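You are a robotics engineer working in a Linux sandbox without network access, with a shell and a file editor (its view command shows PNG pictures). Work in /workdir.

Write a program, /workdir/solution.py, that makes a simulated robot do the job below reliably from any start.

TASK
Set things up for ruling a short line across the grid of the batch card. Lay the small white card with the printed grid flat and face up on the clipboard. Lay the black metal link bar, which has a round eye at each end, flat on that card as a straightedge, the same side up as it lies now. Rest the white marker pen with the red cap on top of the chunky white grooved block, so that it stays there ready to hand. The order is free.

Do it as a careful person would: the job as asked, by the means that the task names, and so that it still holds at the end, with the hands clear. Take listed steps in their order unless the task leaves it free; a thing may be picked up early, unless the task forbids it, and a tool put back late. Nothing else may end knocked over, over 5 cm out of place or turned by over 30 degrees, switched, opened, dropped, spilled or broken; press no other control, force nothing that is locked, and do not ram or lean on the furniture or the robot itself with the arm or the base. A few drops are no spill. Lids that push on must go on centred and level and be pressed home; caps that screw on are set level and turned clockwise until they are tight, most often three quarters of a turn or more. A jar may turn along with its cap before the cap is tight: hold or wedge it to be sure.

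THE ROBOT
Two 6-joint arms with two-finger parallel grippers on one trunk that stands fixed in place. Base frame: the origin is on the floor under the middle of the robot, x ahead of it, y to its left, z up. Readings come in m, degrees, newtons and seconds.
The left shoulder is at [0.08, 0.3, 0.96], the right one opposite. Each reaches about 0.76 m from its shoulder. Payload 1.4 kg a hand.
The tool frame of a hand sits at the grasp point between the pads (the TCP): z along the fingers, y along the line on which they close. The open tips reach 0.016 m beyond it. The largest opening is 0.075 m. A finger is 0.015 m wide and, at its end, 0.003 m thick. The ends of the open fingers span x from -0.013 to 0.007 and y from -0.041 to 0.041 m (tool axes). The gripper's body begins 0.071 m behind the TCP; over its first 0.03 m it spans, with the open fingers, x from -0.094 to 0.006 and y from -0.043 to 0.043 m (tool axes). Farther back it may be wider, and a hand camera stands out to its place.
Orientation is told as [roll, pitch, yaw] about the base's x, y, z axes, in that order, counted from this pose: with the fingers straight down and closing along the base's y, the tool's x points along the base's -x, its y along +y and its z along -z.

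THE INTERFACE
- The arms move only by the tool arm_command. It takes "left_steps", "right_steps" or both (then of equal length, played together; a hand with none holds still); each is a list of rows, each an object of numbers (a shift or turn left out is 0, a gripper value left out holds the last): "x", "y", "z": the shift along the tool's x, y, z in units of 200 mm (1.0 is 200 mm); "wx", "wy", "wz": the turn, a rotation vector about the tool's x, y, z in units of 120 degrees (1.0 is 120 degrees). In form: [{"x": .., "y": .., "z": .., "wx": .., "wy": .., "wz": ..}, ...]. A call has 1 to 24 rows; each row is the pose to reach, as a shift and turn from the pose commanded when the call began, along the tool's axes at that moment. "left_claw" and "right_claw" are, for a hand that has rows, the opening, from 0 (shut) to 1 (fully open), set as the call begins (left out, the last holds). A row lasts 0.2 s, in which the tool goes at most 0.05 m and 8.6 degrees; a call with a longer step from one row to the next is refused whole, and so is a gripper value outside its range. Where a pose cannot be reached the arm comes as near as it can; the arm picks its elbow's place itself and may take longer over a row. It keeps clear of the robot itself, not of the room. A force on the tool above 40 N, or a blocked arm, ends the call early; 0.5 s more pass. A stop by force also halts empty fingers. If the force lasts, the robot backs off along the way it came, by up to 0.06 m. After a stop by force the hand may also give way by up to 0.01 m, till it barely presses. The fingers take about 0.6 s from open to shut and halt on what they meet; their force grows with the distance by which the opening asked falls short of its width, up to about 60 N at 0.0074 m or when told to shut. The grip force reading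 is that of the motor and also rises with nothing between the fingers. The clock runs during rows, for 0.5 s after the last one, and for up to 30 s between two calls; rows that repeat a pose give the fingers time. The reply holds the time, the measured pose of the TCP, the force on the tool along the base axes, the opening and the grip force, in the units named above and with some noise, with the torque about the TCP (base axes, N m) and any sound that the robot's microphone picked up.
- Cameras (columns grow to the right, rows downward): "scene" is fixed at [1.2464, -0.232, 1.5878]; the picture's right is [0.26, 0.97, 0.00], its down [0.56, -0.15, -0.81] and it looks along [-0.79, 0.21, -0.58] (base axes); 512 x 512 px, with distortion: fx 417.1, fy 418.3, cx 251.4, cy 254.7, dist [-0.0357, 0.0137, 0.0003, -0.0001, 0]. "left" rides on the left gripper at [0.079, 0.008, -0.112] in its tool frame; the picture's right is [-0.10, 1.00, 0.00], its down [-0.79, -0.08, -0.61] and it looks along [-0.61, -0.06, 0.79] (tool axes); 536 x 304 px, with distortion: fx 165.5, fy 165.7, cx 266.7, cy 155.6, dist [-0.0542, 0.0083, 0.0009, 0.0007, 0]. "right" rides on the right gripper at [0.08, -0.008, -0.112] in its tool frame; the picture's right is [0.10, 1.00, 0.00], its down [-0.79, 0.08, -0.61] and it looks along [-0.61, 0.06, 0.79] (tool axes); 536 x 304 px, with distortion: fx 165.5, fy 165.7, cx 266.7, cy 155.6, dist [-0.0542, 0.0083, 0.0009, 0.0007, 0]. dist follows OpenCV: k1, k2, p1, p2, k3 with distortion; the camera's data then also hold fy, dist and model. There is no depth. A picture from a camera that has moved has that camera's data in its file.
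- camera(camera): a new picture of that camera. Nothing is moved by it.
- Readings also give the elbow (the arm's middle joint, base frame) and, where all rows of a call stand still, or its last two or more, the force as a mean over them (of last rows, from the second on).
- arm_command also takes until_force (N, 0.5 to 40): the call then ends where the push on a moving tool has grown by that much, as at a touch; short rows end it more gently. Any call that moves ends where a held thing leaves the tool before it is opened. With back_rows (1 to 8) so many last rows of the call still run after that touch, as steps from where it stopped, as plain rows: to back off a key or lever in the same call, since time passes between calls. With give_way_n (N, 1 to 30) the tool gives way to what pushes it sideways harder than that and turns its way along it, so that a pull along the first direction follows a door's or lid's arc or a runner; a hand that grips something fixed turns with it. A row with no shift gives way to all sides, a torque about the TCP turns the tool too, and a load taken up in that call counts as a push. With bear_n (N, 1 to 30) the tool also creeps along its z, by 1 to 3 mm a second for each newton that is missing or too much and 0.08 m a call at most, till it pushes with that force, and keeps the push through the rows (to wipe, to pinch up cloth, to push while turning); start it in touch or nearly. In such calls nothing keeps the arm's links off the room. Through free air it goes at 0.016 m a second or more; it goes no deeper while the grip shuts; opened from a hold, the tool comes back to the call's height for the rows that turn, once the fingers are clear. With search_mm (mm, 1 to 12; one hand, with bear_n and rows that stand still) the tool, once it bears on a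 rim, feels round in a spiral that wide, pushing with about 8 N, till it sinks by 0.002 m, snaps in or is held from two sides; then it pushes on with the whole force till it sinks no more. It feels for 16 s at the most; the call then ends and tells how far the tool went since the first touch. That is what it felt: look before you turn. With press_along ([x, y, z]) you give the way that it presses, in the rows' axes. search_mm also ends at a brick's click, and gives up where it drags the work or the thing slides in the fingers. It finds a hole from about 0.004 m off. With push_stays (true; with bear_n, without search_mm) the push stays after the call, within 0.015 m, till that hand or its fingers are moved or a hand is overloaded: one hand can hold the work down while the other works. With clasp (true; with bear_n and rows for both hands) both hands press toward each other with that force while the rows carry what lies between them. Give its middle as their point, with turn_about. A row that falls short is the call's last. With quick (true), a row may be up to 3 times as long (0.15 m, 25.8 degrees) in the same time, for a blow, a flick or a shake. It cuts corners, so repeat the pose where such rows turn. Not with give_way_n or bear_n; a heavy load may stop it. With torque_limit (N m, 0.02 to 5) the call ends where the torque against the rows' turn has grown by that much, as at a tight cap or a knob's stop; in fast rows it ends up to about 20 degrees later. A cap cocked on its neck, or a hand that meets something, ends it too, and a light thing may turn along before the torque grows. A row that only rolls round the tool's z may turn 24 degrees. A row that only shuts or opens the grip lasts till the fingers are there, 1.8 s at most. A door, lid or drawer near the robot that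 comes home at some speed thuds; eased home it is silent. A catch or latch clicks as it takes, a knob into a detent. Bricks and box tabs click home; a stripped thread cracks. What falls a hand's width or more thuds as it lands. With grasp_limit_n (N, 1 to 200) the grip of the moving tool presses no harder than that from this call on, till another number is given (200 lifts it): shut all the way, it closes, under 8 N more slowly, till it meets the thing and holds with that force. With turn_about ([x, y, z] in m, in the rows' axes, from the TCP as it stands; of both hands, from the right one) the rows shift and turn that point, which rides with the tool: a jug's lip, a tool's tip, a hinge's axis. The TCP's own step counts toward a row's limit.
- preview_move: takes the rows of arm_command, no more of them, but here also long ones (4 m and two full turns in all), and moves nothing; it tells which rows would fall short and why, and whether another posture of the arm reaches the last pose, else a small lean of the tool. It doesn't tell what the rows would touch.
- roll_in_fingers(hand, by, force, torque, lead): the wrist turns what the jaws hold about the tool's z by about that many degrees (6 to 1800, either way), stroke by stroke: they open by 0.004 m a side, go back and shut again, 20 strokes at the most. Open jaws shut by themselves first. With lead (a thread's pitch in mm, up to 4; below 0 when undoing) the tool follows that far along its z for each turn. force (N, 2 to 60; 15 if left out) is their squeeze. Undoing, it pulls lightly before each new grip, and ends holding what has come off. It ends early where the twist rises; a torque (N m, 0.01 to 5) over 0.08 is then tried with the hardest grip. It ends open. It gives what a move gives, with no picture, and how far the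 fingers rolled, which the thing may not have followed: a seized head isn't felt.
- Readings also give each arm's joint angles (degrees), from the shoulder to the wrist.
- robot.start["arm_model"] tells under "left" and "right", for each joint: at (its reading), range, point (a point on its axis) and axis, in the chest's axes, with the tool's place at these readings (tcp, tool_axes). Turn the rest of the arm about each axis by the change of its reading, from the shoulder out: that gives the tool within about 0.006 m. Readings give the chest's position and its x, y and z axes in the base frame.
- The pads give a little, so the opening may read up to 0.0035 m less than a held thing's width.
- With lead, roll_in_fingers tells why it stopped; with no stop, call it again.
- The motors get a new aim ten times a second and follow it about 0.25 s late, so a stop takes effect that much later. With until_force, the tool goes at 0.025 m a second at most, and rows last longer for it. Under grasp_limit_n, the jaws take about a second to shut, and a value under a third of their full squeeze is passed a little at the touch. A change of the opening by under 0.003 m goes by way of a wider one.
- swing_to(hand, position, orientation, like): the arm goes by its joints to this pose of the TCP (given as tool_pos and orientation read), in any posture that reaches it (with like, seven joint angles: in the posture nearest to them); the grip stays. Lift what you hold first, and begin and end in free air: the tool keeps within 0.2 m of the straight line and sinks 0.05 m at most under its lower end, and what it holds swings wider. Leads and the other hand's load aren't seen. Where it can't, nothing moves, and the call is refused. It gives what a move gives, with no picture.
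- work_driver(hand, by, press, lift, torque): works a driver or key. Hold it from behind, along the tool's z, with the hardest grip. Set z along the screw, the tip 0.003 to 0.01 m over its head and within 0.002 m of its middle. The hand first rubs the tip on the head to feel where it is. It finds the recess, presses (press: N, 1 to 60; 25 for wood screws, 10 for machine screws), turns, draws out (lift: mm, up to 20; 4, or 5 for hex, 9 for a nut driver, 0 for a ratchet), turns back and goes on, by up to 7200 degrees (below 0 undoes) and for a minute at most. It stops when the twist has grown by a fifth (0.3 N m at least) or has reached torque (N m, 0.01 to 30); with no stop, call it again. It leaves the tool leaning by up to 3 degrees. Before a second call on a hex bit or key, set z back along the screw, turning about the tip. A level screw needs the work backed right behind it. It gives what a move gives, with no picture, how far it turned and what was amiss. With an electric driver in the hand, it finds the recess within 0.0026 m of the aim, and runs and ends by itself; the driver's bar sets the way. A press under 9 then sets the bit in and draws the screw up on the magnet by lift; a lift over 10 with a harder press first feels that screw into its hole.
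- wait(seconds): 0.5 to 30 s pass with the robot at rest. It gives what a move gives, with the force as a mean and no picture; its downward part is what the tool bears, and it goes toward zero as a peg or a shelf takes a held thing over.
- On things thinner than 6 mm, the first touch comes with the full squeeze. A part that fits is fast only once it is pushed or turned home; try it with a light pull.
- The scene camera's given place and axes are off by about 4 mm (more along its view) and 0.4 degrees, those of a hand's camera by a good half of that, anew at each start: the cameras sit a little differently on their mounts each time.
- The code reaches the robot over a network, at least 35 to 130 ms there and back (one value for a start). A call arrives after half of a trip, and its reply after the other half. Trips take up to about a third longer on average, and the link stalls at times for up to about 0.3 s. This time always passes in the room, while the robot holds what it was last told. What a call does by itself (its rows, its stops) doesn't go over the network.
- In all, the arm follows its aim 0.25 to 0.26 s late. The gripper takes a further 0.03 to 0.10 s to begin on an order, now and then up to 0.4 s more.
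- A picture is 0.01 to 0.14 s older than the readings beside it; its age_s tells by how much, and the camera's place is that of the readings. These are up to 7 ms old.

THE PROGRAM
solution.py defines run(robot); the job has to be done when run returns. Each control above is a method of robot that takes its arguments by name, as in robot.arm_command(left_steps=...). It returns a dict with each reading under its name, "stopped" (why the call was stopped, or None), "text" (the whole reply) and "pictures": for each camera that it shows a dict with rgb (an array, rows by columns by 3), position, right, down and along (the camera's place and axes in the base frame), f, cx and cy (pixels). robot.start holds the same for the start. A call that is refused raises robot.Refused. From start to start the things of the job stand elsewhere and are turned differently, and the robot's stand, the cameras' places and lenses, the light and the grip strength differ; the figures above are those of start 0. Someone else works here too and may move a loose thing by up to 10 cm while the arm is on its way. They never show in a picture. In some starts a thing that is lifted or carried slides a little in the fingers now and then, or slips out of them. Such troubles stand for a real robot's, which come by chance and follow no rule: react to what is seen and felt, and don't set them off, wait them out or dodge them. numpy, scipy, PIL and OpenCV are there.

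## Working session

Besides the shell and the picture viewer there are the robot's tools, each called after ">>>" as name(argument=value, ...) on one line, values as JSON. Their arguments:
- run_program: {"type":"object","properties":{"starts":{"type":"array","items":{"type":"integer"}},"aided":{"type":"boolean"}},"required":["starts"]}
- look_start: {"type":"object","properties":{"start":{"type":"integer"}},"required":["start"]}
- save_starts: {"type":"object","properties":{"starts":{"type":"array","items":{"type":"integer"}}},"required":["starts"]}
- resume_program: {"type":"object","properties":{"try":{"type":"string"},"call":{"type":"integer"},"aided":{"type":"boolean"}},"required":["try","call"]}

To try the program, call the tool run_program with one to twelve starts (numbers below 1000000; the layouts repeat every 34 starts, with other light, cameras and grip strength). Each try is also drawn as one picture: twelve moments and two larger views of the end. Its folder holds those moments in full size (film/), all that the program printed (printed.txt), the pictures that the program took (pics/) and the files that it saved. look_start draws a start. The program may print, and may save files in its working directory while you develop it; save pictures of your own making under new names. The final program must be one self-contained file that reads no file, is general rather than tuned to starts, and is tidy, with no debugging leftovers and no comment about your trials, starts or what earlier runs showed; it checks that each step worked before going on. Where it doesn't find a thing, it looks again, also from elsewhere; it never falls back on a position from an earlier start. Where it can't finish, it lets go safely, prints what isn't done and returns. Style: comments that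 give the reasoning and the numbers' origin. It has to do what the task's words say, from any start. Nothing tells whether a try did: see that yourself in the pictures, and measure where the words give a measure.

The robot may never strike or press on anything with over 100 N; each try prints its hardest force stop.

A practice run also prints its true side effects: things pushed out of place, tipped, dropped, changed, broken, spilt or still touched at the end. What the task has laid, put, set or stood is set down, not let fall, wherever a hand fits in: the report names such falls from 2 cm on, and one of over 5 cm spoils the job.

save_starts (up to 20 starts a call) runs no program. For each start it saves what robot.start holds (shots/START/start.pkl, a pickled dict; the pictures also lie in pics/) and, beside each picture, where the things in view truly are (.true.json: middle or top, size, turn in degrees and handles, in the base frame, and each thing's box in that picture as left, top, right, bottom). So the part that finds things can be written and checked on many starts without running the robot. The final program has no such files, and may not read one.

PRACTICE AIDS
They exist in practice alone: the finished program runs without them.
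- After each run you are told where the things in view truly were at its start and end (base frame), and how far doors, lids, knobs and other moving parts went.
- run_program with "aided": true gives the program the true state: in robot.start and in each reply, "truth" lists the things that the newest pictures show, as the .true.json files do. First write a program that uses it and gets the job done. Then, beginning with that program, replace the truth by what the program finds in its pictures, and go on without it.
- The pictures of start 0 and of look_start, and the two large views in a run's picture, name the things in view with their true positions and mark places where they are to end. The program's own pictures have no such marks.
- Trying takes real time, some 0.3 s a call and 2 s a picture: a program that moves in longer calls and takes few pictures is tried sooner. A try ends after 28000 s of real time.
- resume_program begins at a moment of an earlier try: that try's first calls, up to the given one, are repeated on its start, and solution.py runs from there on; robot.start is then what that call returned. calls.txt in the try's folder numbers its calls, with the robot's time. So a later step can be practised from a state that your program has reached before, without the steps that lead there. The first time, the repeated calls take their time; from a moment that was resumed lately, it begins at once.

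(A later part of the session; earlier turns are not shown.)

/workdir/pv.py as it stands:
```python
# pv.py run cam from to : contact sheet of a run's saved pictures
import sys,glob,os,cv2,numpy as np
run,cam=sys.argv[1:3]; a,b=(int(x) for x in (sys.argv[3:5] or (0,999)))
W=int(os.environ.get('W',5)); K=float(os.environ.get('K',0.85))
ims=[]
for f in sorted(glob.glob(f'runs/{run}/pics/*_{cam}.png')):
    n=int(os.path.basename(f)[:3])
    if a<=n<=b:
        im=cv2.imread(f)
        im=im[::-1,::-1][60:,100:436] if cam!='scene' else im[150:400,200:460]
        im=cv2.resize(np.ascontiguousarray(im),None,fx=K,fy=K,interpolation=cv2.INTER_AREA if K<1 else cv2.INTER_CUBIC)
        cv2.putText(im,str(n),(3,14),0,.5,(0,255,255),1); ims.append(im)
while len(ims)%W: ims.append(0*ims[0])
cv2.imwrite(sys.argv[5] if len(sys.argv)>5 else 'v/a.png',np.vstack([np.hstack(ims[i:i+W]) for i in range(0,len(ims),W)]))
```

>>> run_program(starts=[2024,2025,2026,2027,2028,2029,2030,2031,2032,2033,2034,2035])

```text
start 2024: the program ran to its end; ended at 1050 s after 466 calls; force stops 0; side effects: none; picture: runs/063_start2024/film.png
truly, at the start (base frame, m): index card middle [0.555, -0.358, 0.901], turned 174.0 degrees; clipboard middle [0.636, -0.012, 0.91], turned 2.0 degrees; link arm middle [0.69, 0.377, 0.907], turned -168.0 degrees; marker pen middle [0.596, 0.358, 0.909], turned -90.0 degrees; white nest block middle [0.584, 0.218, 0.935], turned 2.0 degrees; near fixture clamp middle [0.587, -0.537, 1.013], turned to 31.0 degrees (shut 0.0, open 95.0); black link arm bush middle [0.648, 0.368, 0.92], slid to 0.0 (shut 0.0, open 0.01); near fixture swing stop middle [0.72, -0.413, 1.043], turned to -90.0 degrees (shut -90.0, open 0.0); red tag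 middle [0.493, -0.095, 0.879], turned 0.0 degrees; purple nutrunner bit middle [0.546, -0.85, 0.889], turned to 0.0 degrees (shut 0.0, open 360.0); sensor lead middle [0.781, -0.5, 0.931]
truly, at the end (base frame, m): index card middle [0.614, 0.02, 0.906], turned 176.0 degrees; clipboard middle [0.632, -0.012, 0.91], turned 2.0 degrees; link arm middle [0.606, 0.026, 0.914], turned -178.0 degrees; marker pen middle [0.537, 0.195, 0.968], turned -178.0 degrees; white nest block middle [0.583, 0.215, 0.935], turned 3.0 degrees; red tag middle [0.493, -0.095, 0.879], turned 0.0 degrees; near fixture clamp middle [0.587, -0.537, 1.013], turned to 31.0 degrees (shut 0.0, open 95.0); black link arm bush middle [0.563, 0.024, 0.927], slid to 0.0 (shut 0.0, open 0.01); near fixture swing stop middle [0.72, -0.413, 1.043], turned to -90.0 degrees (shut -90.0, open 0.0)
truly, parts that move: near fixture clamp turns from 0 (shut) to 95 (open) degrees: 31 at the start, 31 to 31 on the way, 31 at the end; black link arm bush slides from 0 (shut) to 10 (open) mm: 0 at the start, 0 to 0 on the way, 0 at the end; near fixture swing stop turns from -90 (shut) to 0 (open) degrees: -90 at the start, -90 to -90 on the way, -90 at the end; purple nutrunner bit turns from 0 (shut) to 360 (open) degrees: 0 at the start, 0 to 0 on the way, 0 at the end
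The left hand has lost what it held.
The left hand has lost what it held.
The left hand has lost what it held.
The left hand has lost what it held.
The card is on the clipboard.
The link is on the card.
The marker is on the block.

start 2025: the program ran to its end; ended at 392 s after 210 calls; force stops 0; side effects: none; picture: runs/063_start2025/film.png
truly, at the start (base frame, m): index card middle [0.576, -0.417, 0.901], turned -67.0 degrees; clipboard middle [0.636, -0.063, 0.91], turned 2.0 degrees; link arm middle [0.583, 0.279, 0.907], turned -31.0 degrees; marker pen middle [0.701, 0.29, 0.909], turned -79.0 degrees; white nest block middle [0.645, 0.154, 0.935], turned 0.0 degrees; black link arm bush middle [0.62, 0.256, 0.92], slid to 0.0 (shut 0.0, open 0.01); near fixture clamp middle [0.587, -0.587, 1.013], turned to 31.0 degrees (shut 0.0, open 95.0); red tag middle [0.493, -0.145, 0.879], turned 0.0 degrees; near fixture swing stop middle [0.72, -0.463, 1.043], turned to -90.0 degrees (shut -90.0, open 0.0); sensor lead middle [0.781, -0.55, 0.931]
truly, at the end (base frame, m): index card middle [0.608, -0.039, 0.906], turned -40.0 degrees; clipboard middle [0.635, -0.063, 0.91], turned 2.0 degrees; link arm middle [0.606, -0.039, 0.914], turned -40.0 degrees; marker pen middle [0.644, 0.133, 0.969], turned 0.0 degrees; white nest block middle [0.645, 0.154, 0.935], turned 0.0 degrees; red tag middle [0.493, -0.145, 0.879], turned 0.0 degrees; near fixture clamp middle [0.587, -0.587, 1.013], turned to 31.0 degrees (shut 0.0, open 95.0); black link arm bush middle [0.639, -0.067, 0.927], slid to 0.0 (shut 0.0, open 0.01); near fixture swing stop middle [0.72, -0.463, 1.043], turned to -90.0 degrees (shut -90.0, open 0.0)
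truly, parts that move: black link arm bush slides from 0 (shut) to 10 (open) mm: 0 at the start, 0 to 0 on the way, 0 at the end; near fixture clamp turns from 0 (shut) to 95 (open) degrees: 31 at the start, 31 to 31 on the way, 31 at the end; near fixture swing stop turns from -90 (shut) to 0 (open) degrees: -90 at the start, -90 to -90 on the way, -90 at the end
The card is on the clipboard.
The link is on the card.
The marker is on the block.

start 2026: the program ran to its end; ended at 335 s after 182 calls; force stops 0; side effects: none; picture: runs/063_start2026/film.png
truly, at the start (base frame, m): index card middle [0.679, -0.301, 0.901], turned -87.0 degrees; clipboard middle [0.686, -0.013, 0.91], turned 2.0 degrees; link arm middle [0.602, 0.39, 0.907], turned -10.0 degrees; marker pen middle [0.741, 0.297, 0.909], turned -9.0 degrees; white nest block middle [0.695, 0.204, 0.935], turned 0.0 degrees; red tag middle [0.543, -0.095, 0.879], turned 0.0 degrees; black link arm bush middle [0.644, 0.382, 0.92], slid to 0.0 (shut 0.0, open 0.01); near fixture clamp middle [0.637, -0.537, 1.013], turned to 31.0 degrees (shut 0.0, open 95.0); round sensor connector middle [0.785, -0.195, 0.907], turned 9.0 degrees; near fixture swing stop middle [0.77, -0.413, 1.043], turned to -90.0 degrees (shut -90.0, open 0.0)
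truly, at the end (base frame, m): index card middle [0.66, 0.013, 0.906], turned -31.0 degrees; clipboard middle [0.684, -0.014, 0.91], turned 2.0 degrees; link arm middle [0.663, 0.011, 0.914], turned -32.0 degrees; marker pen middle [0.68, 0.181, 0.968], turned 0.0 degrees; white nest block middle [0.695, 0.205, 0.935], turned 0.0 degrees; red tag middle [0.543, -0.095, 0.879], turned 0.0 degrees; near fixture clamp middle [0.637, -0.537, 1.013], turned to 31.0 degrees (shut 0.0, open 95.0)
truly, parts that move: black link arm bush slides from 0 (shut) to 10 (open) mm: 0 at the start, 0 to 0 on the way, 0 at the end; near fixture clamp turns from 0 (shut) to 95 (open) degrees: 31 at the start, 31 to 31 on the way, 31 at the end; near fixture swing stop turns from -90 (shut) to 0 (open) degrees: -90 at the start, -90 to -90 on the way, -90 at the end
The card is on the clipboard.
The marker is on the block.
The link is on the card.

start 2027: the program ran to its end; ended at 254 s after 140 calls; force stops 0; side effects: none; picture: runs/063_start2027/film.png
truly, at the start (base frame, m): index card middle [0.54, -0.253, 0.901], turned 55.0 degrees; clipboard middle [0.586, 0.037, 0.91], turned 2.0 degrees; link arm middle [0.686, 0.399, 0.907], turned 167.0 degrees; marker pen middle [0.529, 0.348, 0.909], turned 25.0 degrees; white nest block middle [0.595, 0.254, 0.935], turned 0.0 degrees; red tag middle [0.443, -0.045, 0.879], turned 0.0 degrees; near fixture clamp middle [0.537, -0.487, 1.013], turned to 31.0 degrees (shut 0.0, open 95.0); near fixture swing stop middle [0.67, -0.363, 1.043], turned to -90.0 degrees (shut -90.0, open 0.0); round sensor connector middle [0.685, -0.145, 0.907], turned 9.0 degrees; black link arm bush middle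 [0.644, 0.409, 0.92], slid to 0.0 (shut 0.0, open 0.01); sensor lead middle [0.731, -0.45, 0.931]
truly, at the end (base frame, m): index card middle [0.558, 0.055, 0.906], turned 150.0 degrees; clipboard middle [0.582, 0.032, 0.91], turned 2.0 degrees; link arm middle [0.568, 0.046, 0.914], turned 148.0 degrees; marker pen middle [0.593, 0.233, 0.969], turned 0.0 degrees; white nest block middle [0.595, 0.254, 0.935], turned 0.0 degrees; near fixture clamp middle [0.537, -0.487, 1.013], turned to 31.0 degrees (shut 0.0, open 95.0); red tag middle [0.443, -0.045, 0.879], turned 0.0 degrees; black link arm bush middle [0.532, 0.069, 0.927], slid to 0.0 (shut 0.0, open 0.01); near fixture swing stop middle [0.67, -0.363, 1.043], turned to -90.0 degrees (shut -90.0, open 0.0); round sensor connector middle [0.68, -0.15, 0.907], turned 10.0 degrees
truly, parts that move: near fixture clamp turns from 0 (shut) to 95 (open) degrees: 31 at the start, 31 to 31 on the way, 31 at the end; near fixture swing stop turns from -90 (shut) to 0 (open) degrees: -90 at the start, -90 to -90 on the way, -90 at the end; black link arm bush slides from 0 (shut) to 10 (open) mm: 0 at the start, 0 to 0 on the way, 0 at the end
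The card is on the clipboard.
The link is on the card.
The marker is on the block.

start 2028: the program ran to its end; ended at 403 s after 217 calls; force stops 0; side effects: none; picture: runs/063_start2028/film.png
truly, at the start (base frame, m): index card middle [0.621, -0.316, 0.901], turned 45.0 degrees; clipboard middle [0.686, -0.013, 0.91], turned 2.0 degrees; link arm middle [0.62, 0.37, 0.907], turned -22.0 degrees; marker pen middle [0.725, 0.33, 0.909], turned -86.0 degrees; white nest block middle [0.695, 0.204, 0.935], turned 0.0 degrees; red tag middle [0.543, -0.095, 0.879], turned 0.0 degrees; black link arm bush middle [0.66, 0.354, 0.92], slid to 0.0 (shut 0.0, open 0.01); near fixture clamp middle [0.637, -0.537, 1.013], turned to 31.0 degrees (shut 0.0, open 95.0); round sensor connector middle [0.785, -0.195, 0.907], turned 9.0 degrees; near fixture swing stop middle [0.77, -0.413, 1.043], turned to -90.0 degrees (shut -90.0, open 0.0)
truly, at the end (base frame, m): index card middle [0.655, -0.001, 0.906], turned 131.0 degrees; clipboard middle [0.683, -0.015, 0.91], turned 2.0 degrees; link arm middle [0.661, -0.002, 0.914], turned -43.0 degrees; marker pen middle [0.67, 0.186, 0.968], turned 0.0 degrees; white nest block middle [0.695, 0.205, 0.935], turned 0.0 degrees; red tag middle [0.543, -0.095, 0.879], turned 0.0 degrees; near fixture clamp middle [0.637, -0.537, 1.013], turned to 31.0 degrees (shut 0.0, open 95.0)
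truly, parts that move: black link arm bush slides from 0 (shut) to 10 (open) mm: 0 at the start, 0 to 0 on the way, 0 at the end; near fixture clamp turns from 0 (shut) to 95 (open) degrees: 31 at the start, 31 to 31 on the way, 31 at the end; near fixture swing stop turns from -90 (shut) to 0 (open) degrees: -90 at the start, -90 to -90 on the way, -90 at the end
The card is on the clipboard.
The link is on the card.
The marker is on the block.

start 2029: the program ran to its end; ended at 251 s after 147 calls; force stops 0; side effects: none; picture: runs/063_start2029/film.png
truly, at the start (base frame, m): index card middle [0.573, -0.289, 0.901], turned 168.0 degrees; clipboard middle [0.636, -0.013, 0.91], turned 2.0 degrees; link arm middle [0.651, 0.357, 0.907], turned 18.0 degrees; marker pen middle [0.598, 0.28, 0.909], turned -179.0 degrees; white nest block middle [0.645, 0.204, 0.935], turned 0.0 degrees; red tag middle [0.493, -0.095, 0.879], turned 0.0 degrees; black link arm bush middle [0.692, 0.37, 0.92], slid to 0.0 (shut 0.0, open 0.01); near fixture clamp middle [0.587, -0.537, 1.013], turned to 31.0 degrees (shut 0.0, open 95.0); round sensor connector middle [0.735, -0.195, 0.907], turned 9.0 degrees; near fixture swing stop middle [0.72, -0.413, 1.043], turned to -90.0 degrees (shut -90.0, open 0.0); thin grey lead middle [0.794, 0.115, 0.906]; sensor lead middle [0.781, -0.5, 0.931]
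truly, at the end (base frame, m): index card middle [0.608, 0.013, 0.906], turned 160.0 degrees; clipboard middle [0.633, -0.013, 0.91], turned 3.0 degrees; link arm middle [0.61, 0.013, 0.914], turned -20.0 degrees; marker pen middle [0.643, 0.184, 0.969], turned 180.0 degrees; white nest block middle [0.645, 0.204, 0.935], turned 0.0 degrees; red tag middle [0.493, -0.095, 0.879], turned 0.0 degrees; near fixture clamp middle [0.587, -0.537, 1.013], turned to 31.0 degrees (shut 0.0, open 95.0); near fixture swing stop middle [0.72, -0.413, 1.043], turned to -90.0 degrees (shut -90.0, open 0.0)
truly, parts that move: black link arm bush slides from 0 (shut) to 10 (open) mm: 0 at the start, 0 to 0 on the way, 0 at the end; near fixture clamp turns from 0 (shut) to 95 (open) degrees: 31 at the start, 31 to 31 on the way, 31 at the end; near fixture swing stop turns from -90 (shut) to 0 (open) degrees: -90 at the start, -90 to -90 on the way, -90 at the end
The card is on the clipboard.
The link is on the card.
The marker is on the block.

start 2030: the program ran to its end; ended at 255 s after 145 calls; force stops 0; side effects: none; picture: runs/063_start2030/film.png
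truly, at the start (base frame, m): index card middle [0.592, -0.254, 0.901], turned -128.0 degrees; clipboard middle [0.636, 0.037, 0.91], turned 2.0 degrees; link arm middle [0.607, 0.415, 0.907], turned 0.0 degrees; marker pen middle [0.586, 0.351, 0.909], turned 16.0 degrees; white nest block middle [0.645, 0.254, 0.935], turned 0.0 degrees; red tag middle [0.493, -0.045, 0.879], turned 0.0 degrees; black link arm bush middle [0.65, 0.415, 0.92], slid to 0.0 (shut 0.0, open 0.01); near fixture clamp middle [0.587, -0.487, 1.013], turned to 31.0 degrees (shut 0.0, open 95.0); near fixture swing stop middle [0.72, -0.363, 1.043], turned to -90.0 degrees (shut -90.0, open 0.0); round sensor connector middle [0.735, -0.145, 0.907], turned 9.0 degrees; sensor lead middle [0.781, -0.45, 0.931]; thin grey lead middle [0.794, 0.165, 0.906]
truly, at the end (base frame, m): index card middle [0.609, 0.049, 0.906], turned -35.0 degrees; clipboard middle [0.632, 0.033, 0.91], turned 2.0 degrees; link arm middle [0.609, 0.049, 0.914], turned -35.0 degrees; marker pen middle [0.642, 0.233, 0.969], turned 0.0 degrees; white nest block middle [0.645, 0.254, 0.935], turned 0.0 degrees; near fixture clamp middle [0.587, -0.487, 1.013], turned to 31.0 degrees (shut 0.0, open 95.0); red tag middle [0.493, -0.045, 0.879], turned 0.0 degrees; near fixture swing stop middle [0.72, -0.363, 1.043], turned to -90.0 degrees (shut -90.0, open 0.0)
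truly, parts that move: black link arm bush slides from 0 (shut) to 10 (open) mm: 0 at the start, 0 to 0 on the way, 0 at the end; near fixture clamp turns from 0 (shut) to 95 (open) degrees: 31 at the start, 31 to 31 on the way, 31 at the end; near fixture swing stop turns from -90 (shut) to 0 (open) degrees: -90 at the start, -90 to -90 on the way, -90 at the end
The card is on the clipboard.
The link is on the card.
The marker is on the block.

start 2031: the program ran to its end; ended at 301 s after 158 calls; force stops 0; side effects: none; picture: runs/063_start2031/film.png
truly, at the start (base frame, m): index card middle [0.53, -0.31, 0.901], turned -108.0 degrees; clipboard middle [0.586, 0.037, 0.91], turned 2.0 degrees; link arm middle [0.681, 0.409, 0.907], turned 49.0 degrees; marker pen middle [0.516, 0.364, 0.909], turned 5.0 degrees; white nest block middle [0.595, 0.254, 0.935], turned 0.0 degrees; near fixture clamp middle [0.537, -0.487, 1.013], turned to 31.0 degrees (shut 0.0, open 95.0); red tag middle [0.443, -0.045, 0.879], turned 0.0 degrees; near fixture swing stop middle [0.67, -0.363, 1.043], turned to -90.0 degrees (shut -90.0, open 0.0); black link arm bush middle [0.709, 0.441, 0.92], slid to 0.0 (shut 0.0, open 0.01); purple nutrunner bit middle [0.496, -0.8, 0.889], turned to 0.0 degrees (shut 0.0, open 360.0); sensor lead middle [0.731, -0.45, 0.931]
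truly, at the end (base frame, m): index card middle [0.559, 0.065, 0.906], turned -28.0 degrees; clipboard middle [0.585, 0.036, 0.91], turned 2.0 degrees; link arm middle [0.562, 0.063, 0.914], turned -29.0 degrees; marker pen middle [0.59, 0.234, 0.969], turned 0.0 degrees; white nest block middle [0.595, 0.255, 0.935], turned 0.0 degrees; near fixture clamp middle [0.537, -0.487, 1.013], turned to 31.0 degrees (shut 0.0, open 95.0); red tag middle [0.443, -0.045, 0.879], turned 0.0 degrees; near fixture swing stop middle [0.67, -0.363, 1.043], turned to -90.0 degrees (shut -90.0, open 0.0); black link arm bush middle [0.6, 0.042, 0.926], slid to 0.0 (shut 0.0, open 0.01); round sensor connector middle [0.684, -0.145, 0.907], turned 10.0 degrees
truly, parts that move: near fixture clamp turns from 0 (shut) to 95 (open) degrees: 31 at the start, 31 to 31 on the way, 31 at the end; near fixture swing stop turns from -90 (shut) to 0 (open) degrees: -90 at the start, -90 to -90 on the way, -90 at the end; black link arm bush slides from 0 (shut) to 10 (open) mm: 0 at the start, 0 to 0 on the way, 0 at the end; purple nutrunner bit turns from 0 (shut) to 360 (open) degrees: 0 at the start, 0 to 0 on the way, 0 at the end
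The card is on the clipboard.
The marker is on the block.
The link is on the card.

start 2032: the program ran to its end; ended at 252 s after 143 calls; force stops 0; side effects: none; picture: runs/063_start2032/film.png
truly, at the start (base frame, m): index card middle [0.601, -0.288, 0.901], turned 102.0 degrees; clipboard middle [0.636, -0.013, 0.91], turned 2.0 degrees; link arm middle [0.652, 0.386, 0.907], turned 1.0 degrees; marker pen middle [0.638, 0.298, 0.909], turned 177.0 degrees; white nest block middle [0.645, 0.204, 0.935], turned 0.0 degrees; red tag middle [0.493, -0.095, 0.879], turned 0.0 degrees; black link arm bush middle [0.695, 0.387, 0.92], slid to 0.0 (shut 0.0, open 0.01); near fixture clamp middle [0.587, -0.537, 1.013], turned to 31.0 degrees (shut 0.0, open 95.0); round sensor connector middle [0.735, -0.195, 0.907], turned 9.0 degrees; near fixture swing stop middle [0.72, -0.413, 1.043], turned to -90.0 degrees (shut -90.0, open 0.0); sensor lead middle [0.781, -0.5, 0.931]; thin grey lead middle [0.794, 0.115, 0.906]
truly, at the end (base frame, m): index card middle [0.609, 0.011, 0.906], turned 141.0 degrees; clipboard middle [0.634, -0.014, 0.91], turned 2.0 degrees; link arm middle [0.612, 0.007, 0.914], turned -39.0 degrees; marker pen middle [0.639, 0.184, 0.969], turned -180.0 degrees; white nest block middle [0.645, 0.204, 0.935], turned 0.0 degrees; red tag middle [0.493, -0.095, 0.879], turned 0.0 degrees; near fixture clamp middle [0.587, -0.537, 1.013], turned to 31.0 degrees (shut 0.0, open 95.0); near fixture swing stop middle [0.72, -0.413, 1.043], turned to -90.0 degrees (shut -90.0, open 0.0)
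truly, parts that move: black link arm bush slides from 0 (shut) to 10 (open) mm: 0 at the start, 0 to 0 on the way, 0 at the end; near fixture clamp turns from 0 (shut) to 95 (open) degrees: 31 at the start, 31 to 31 on the way, 31 at the end; near fixture swing stop turns from -90 (shut) to 0 (open) degrees: -90 at the start, -90 to -90 on the way, -90 at the end
The card is on the clipboard.
The link is on the card.
The marker is on the block.

start 2033: the program ran to its end; ended at 254 s after 139 calls; force stops 0; side effects: none; picture: runs/063_start2033/film.png
truly, at the start (base frame, m): index card middle [0.608, -0.364, 0.901], turned 59.0 degrees; clipboard middle [0.636, -0.012, 0.91], turned 2.0 degrees; link arm middle [0.546, 0.371, 0.907], turned 171.0 degrees; marker pen middle [0.649, 0.307, 0.909], turned 178.0 degrees; white nest block middle [0.588, 0.217, 0.935], turned 7.0 degrees; black link arm bush middle [0.503, 0.377, 0.92], slid to 0.0 (shut 0.0, open 0.01); near fixture clamp middle [0.587, -0.537, 1.013], turned to 31.0 degrees (shut 0.0, open 95.0); near fixture swing stop middle [0.72, -0.413, 1.043], turned to -90.0 degrees (shut -90.0, open 0.0); red tag middle [0.493, -0.095, 0.879], turned 0.0 degrees; purple nutrunner bit middle [0.546, -0.85, 0.889], turned to 0.0 degrees (shut 0.0, open 360.0); sensor lead middle [0.781, -0.5, 0.931]
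truly, at the end (base frame, m): index card middle [0.612, 0.005, 0.906], turned 145.0 degrees; clipboard middle [0.634, -0.014, 0.91], turned 2.0 degrees; link arm middle [0.611, 0.005, 0.914], turned 144.0 degrees; marker pen middle [0.584, 0.198, 0.969], turned -174.0 degrees; white nest block middle [0.588, 0.217, 0.935], turned 7.0 degrees; red tag middle [0.493, -0.095, 0.879], turned 0.0 degrees; near fixture clamp middle [0.587, -0.537, 1.013], turned to 31.0 degrees (shut 0.0, open 95.0); black link arm bush middle [0.576, 0.03, 0.927], slid to 0.0 (shut 0.0, open 0.01); near fixture swing stop middle [0.72, -0.413, 1.043], turned to -90.0 degrees (shut -90.0, open 0.0)
truly, parts that move: black link arm bush slides from 0 (shut) to 10 (open) mm: 0 at the start, 0 to 0 on the way, 0 at the end; near fixture clamp turns from 0 (shut) to 95 (open) degrees: 31 at the start, 31 to 31 on the way, 31 at the end; near fixture swing stop turns from -90 (shut) to 0 (open) degrees: -90 at the start, -90 to -90 on the way, -90 at the end; purple nutrunner bit turns from 0 (shut) to 360 (open) degrees: 0 at the start, 0 to 0 on the way, 0 at the end
The card is on the clipboard.
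The link is on the card.
The marker is on the block.

start 2034: the program ran to its end; ended at 272 s after 153 calls; force stops 0; side effects: none; picture: runs/063_start2034/film.png
truly, at the start (base frame, m): index card middle [0.548, -0.361, 0.901], turned 172.0 degrees; clipboard middle [0.586, -0.063, 0.91], turned 2.0 degrees; link arm middle [0.527, 0.315, 0.907], turned 152.0 degrees; marker pen middle [0.67, 0.275, 0.909], turned -138.0 degrees; white nest block middle [0.595, 0.154, 0.935], turned 0.0 degrees; black link arm bush middle [0.489, 0.336, 0.92], slid to 0.0 (shut 0.0, open 0.01); near fixture clamp middle [0.537, -0.587, 1.013], turned to 31.0 degrees (shut 0.0, open 95.0); near fixture swing stop middle [0.67, -0.463, 1.043], turned to -90.0 degrees (shut -90.0, open 0.0); red tag middle [0.443, -0.145, 0.879], turned 0.0 degrees; sensor lead middle [0.731, -0.55, 0.931]; thin grey lead middle [0.744, 0.065, 0.906]; round sensor connector middle [0.685, -0.245, 0.907], turned 9.0 degrees
truly, at the end (base frame, m): index card middle [0.56, -0.042, 0.906], turned 150.0 degrees; clipboard middle [0.582, -0.062, 0.91], turned 2.0 degrees; link arm middle [0.557, -0.042, 0.914], turned 149.0 degrees; marker pen middle [0.581, 0.132, 0.969], turned 179.0 degrees; white nest block middle [0.595, 0.154, 0.935], turned 0.0 degrees; red tag middle [0.443, -0.145, 0.879], turned 0.0 degrees; near fixture clamp middle [0.537, -0.587, 1.013], turned to 31.0 degrees (shut 0.0, open 95.0); black link arm bush middle [0.52, -0.02, 0.927], slid to 0.0 (shut 0.0, open 0.01); near fixture swing stop middle [0.67, -0.463, 1.043], turned to -90.0 degrees (shut -90.0, open 0.0); round sensor connector middle [0.678, -0.247, 0.907], turned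 8.0 degrees
truly, parts that move: black link arm bush slides from 0 (shut) to 10 (open) mm: 0 at the start, 0 to 0 on the way, 0 at the end; near fixture clamp turns from 0 (shut) to 95 (open) degrees: 31 at the start, 31 to 31 on the way, 31 at the end; near fixture swing stop turns from -90 (shut) to 0 (open) degrees: -90 at the start, -90 to -90 on the way, -90 at the end
The card is on the clipboard.
The link is on the card.
The marker is on the block.

start 2035: the program ran to its end; ended at 255 s after 143 calls; force stops 0; side effects: none; picture: runs/063_start2035/film.png
truly, at the start (base frame, m): index card middle [0.587, -0.317, 0.901], turned -121.0 degrees; clipboard middle [0.636, -0.063, 0.91], turned 2.0 degrees; link arm middle [0.702, 0.308, 0.907], turned 177.0 degrees; marker pen middle [0.577, 0.279, 0.909], turned 56.0 degrees; white nest block middle [0.645, 0.154, 0.935], turned 0.0 degrees; red tag middle [0.493, -0.145, 0.879], turned 0.0 degrees; black link arm bush middle [0.659, 0.31, 0.92], slid to 0.0 (shut 0.0, open 0.01); round sensor connector middle [0.735, -0.245, 0.907], turned 9.0 degrees; near fixture clamp middle [0.587, -0.587, 1.013], turned to 31.0 degrees (shut 0.0, open 95.0); near fixture swing stop middle [0.72, -0.463, 1.043], turned to -90.0 degrees (shut -90.0, open 0.0)
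truly, at the end (base frame, m): index card middle [0.594, -0.048, 0.906], turned -49.0 degrees; clipboard middle [0.632, -0.068, 0.91], turned 2.0 degrees; link arm middle [0.594, -0.048, 0.914], turned 137.0 degrees; marker pen middle [0.641, 0.133, 0.969], turned 0.0 degrees; white nest block middle [0.645, 0.154, 0.935], turned 0.0 degrees; red tag middle [0.493, -0.145, 0.879], turned 0.0 degrees; near fixture clamp middle [0.587, -0.587, 1.013], turned to 31.0 degrees (shut 0.0, open 95.0); black link arm bush middle [0.562, -0.018, 0.927], slid to 0.0 (shut 0.0, open 0.01); near fixture swing stop middle [0.72, -0.463, 1.043], turned to -90.0 degrees (shut -90.0, open 0.0); round sensor connector middle [0.731, -0.251, 0.907], turned 9.0 degrees
truly, parts that move: black link arm bush slides from 0 (shut) to 10 (open) mm: 0 at the start, 0 to 0 on the way, 0 at the end; near fixture clamp turns from 0 (shut) to 95 (open) degrees: 31 at the start, 31 to 31 on the way, 31 at the end; near fixture swing stop turns from -90 (shut) to 0 (open) degrees: -90 at the start, -90 to -90 on the way, -90 at the end
The card is on the clipboard.
The link is on the card.
The marker is on the block.
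```

```bash
cd /workdir && W=9 K=0.55 python pv.py 063_start2024 left 100 600; python -c "
import cv2; print(cv2.imread('v/a.png').shape)"
```

```text
(1072, 1665, 3)
```

View /workdir/v/a.png

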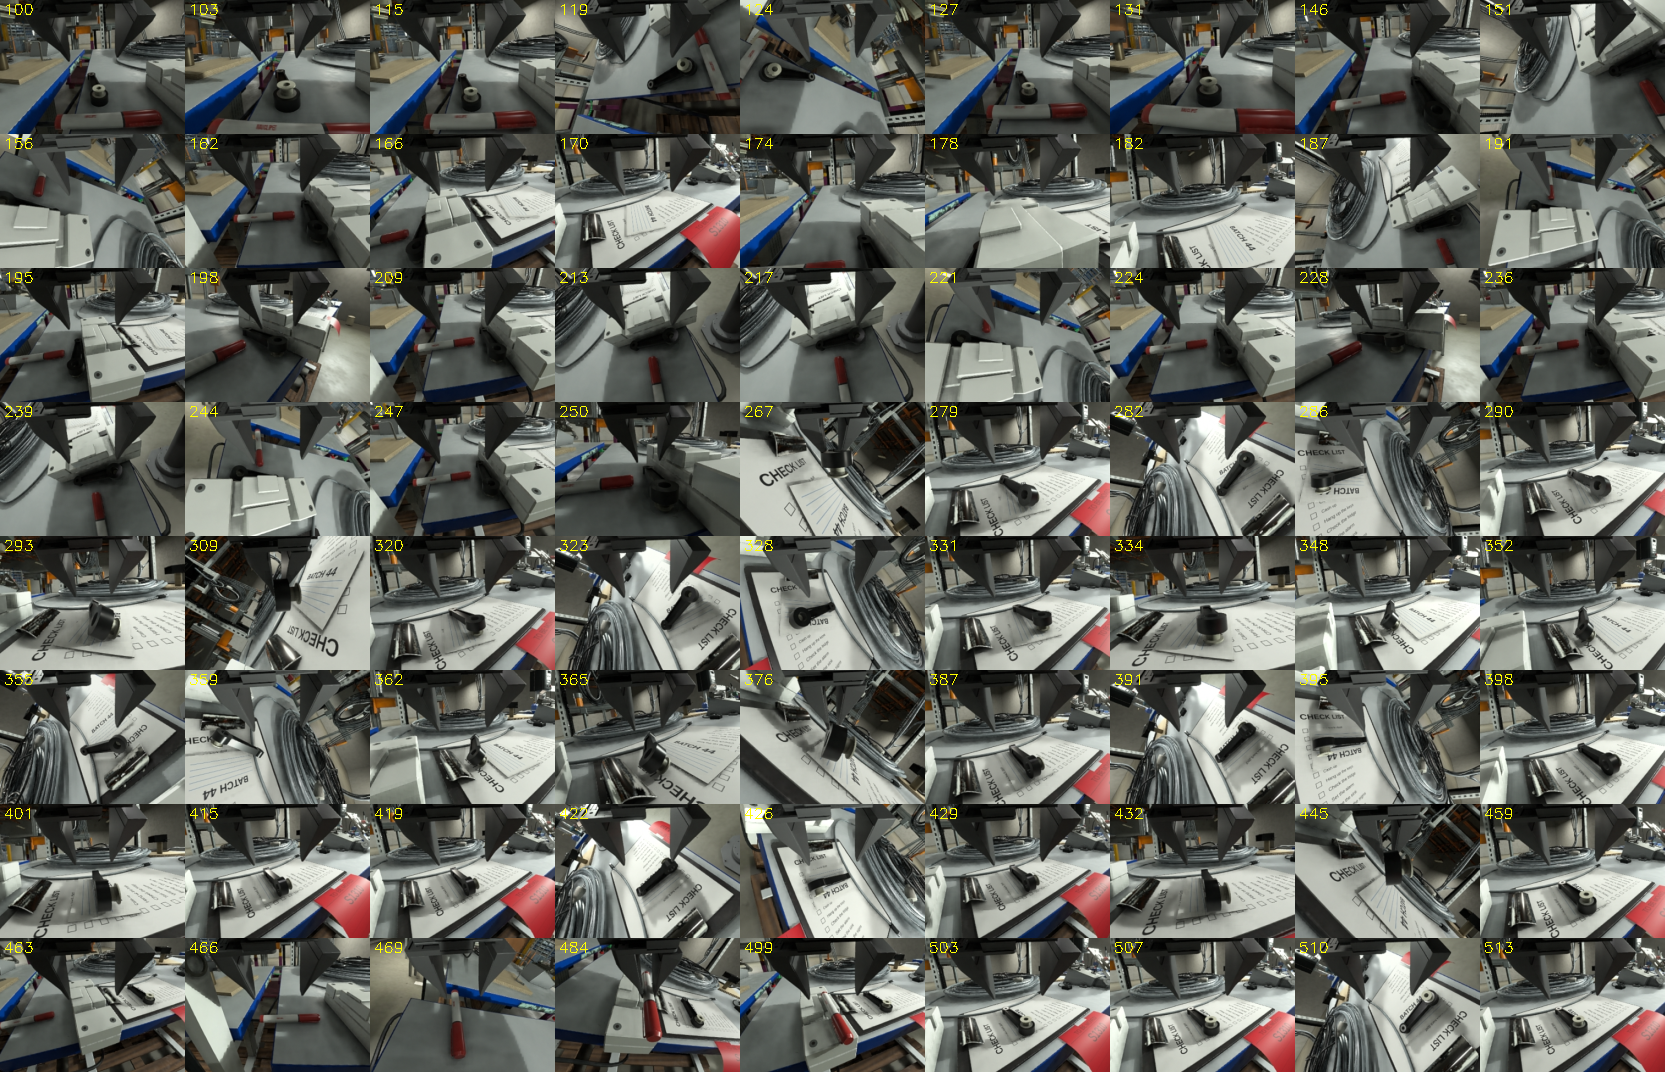

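```bash
cd /workdir; cmp solution.py final.py && cmp solution.py v/final_063.py && echo same; wc -l solution.py; grep -n -i -E "DBG|truth|open\(|pickle|imwrite|\.save|start [0-9]|trial|earlier run" solution.py | head -20; cat fin.sh; ls runs | tail -15
```

```text
same
1838 solution.py
497:            trials = spots[:, None] + steps * step
498:            rated = rate(trials, stage)
499:            spots, scores = trials[np.arange(len(trials)), rated.argmax(1)], rated.max(1)
#!/bin/bash
# fin.sh NNN : one line per start
for d in runs/$1_*; do echo "$(basename $d): $(grep -E '^(pick |The |NOT|Noth|Trace|press|pinch)|TEST DROP|left the tool|exp/drag n|rod/drag n|stopped' $d/out.txt | sed -E 's/.*TEST DROP.*/DROP/; s/.*left the tool.*/SLIP/; s/^ *\[([0-9]+)\].*stopped.*/STOP\1/; s/^ *\[([0-9]+)\].*drag n.*/drag\1/; s/^press.*/p/; s/^pinch.*/P/; s/^pick //; s/link, bush //; s/ (f|h)(inal|andy)_places.*/\1/; s/\.[0-9]//; s/The (.).* is on the.*/\1+/; s/^marker /m/; s/^link /l/' | tr '\n' ' ' | cut -c1-330)"; done
062_start1171
062_start1172
062_start1173
063_start2024
063_start2025
063_start2026
063_start2027
063_start2028
063_start2029
063_start2030
063_start2031
063_start2032
063_start2033
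063_start2034
063_start2035
```

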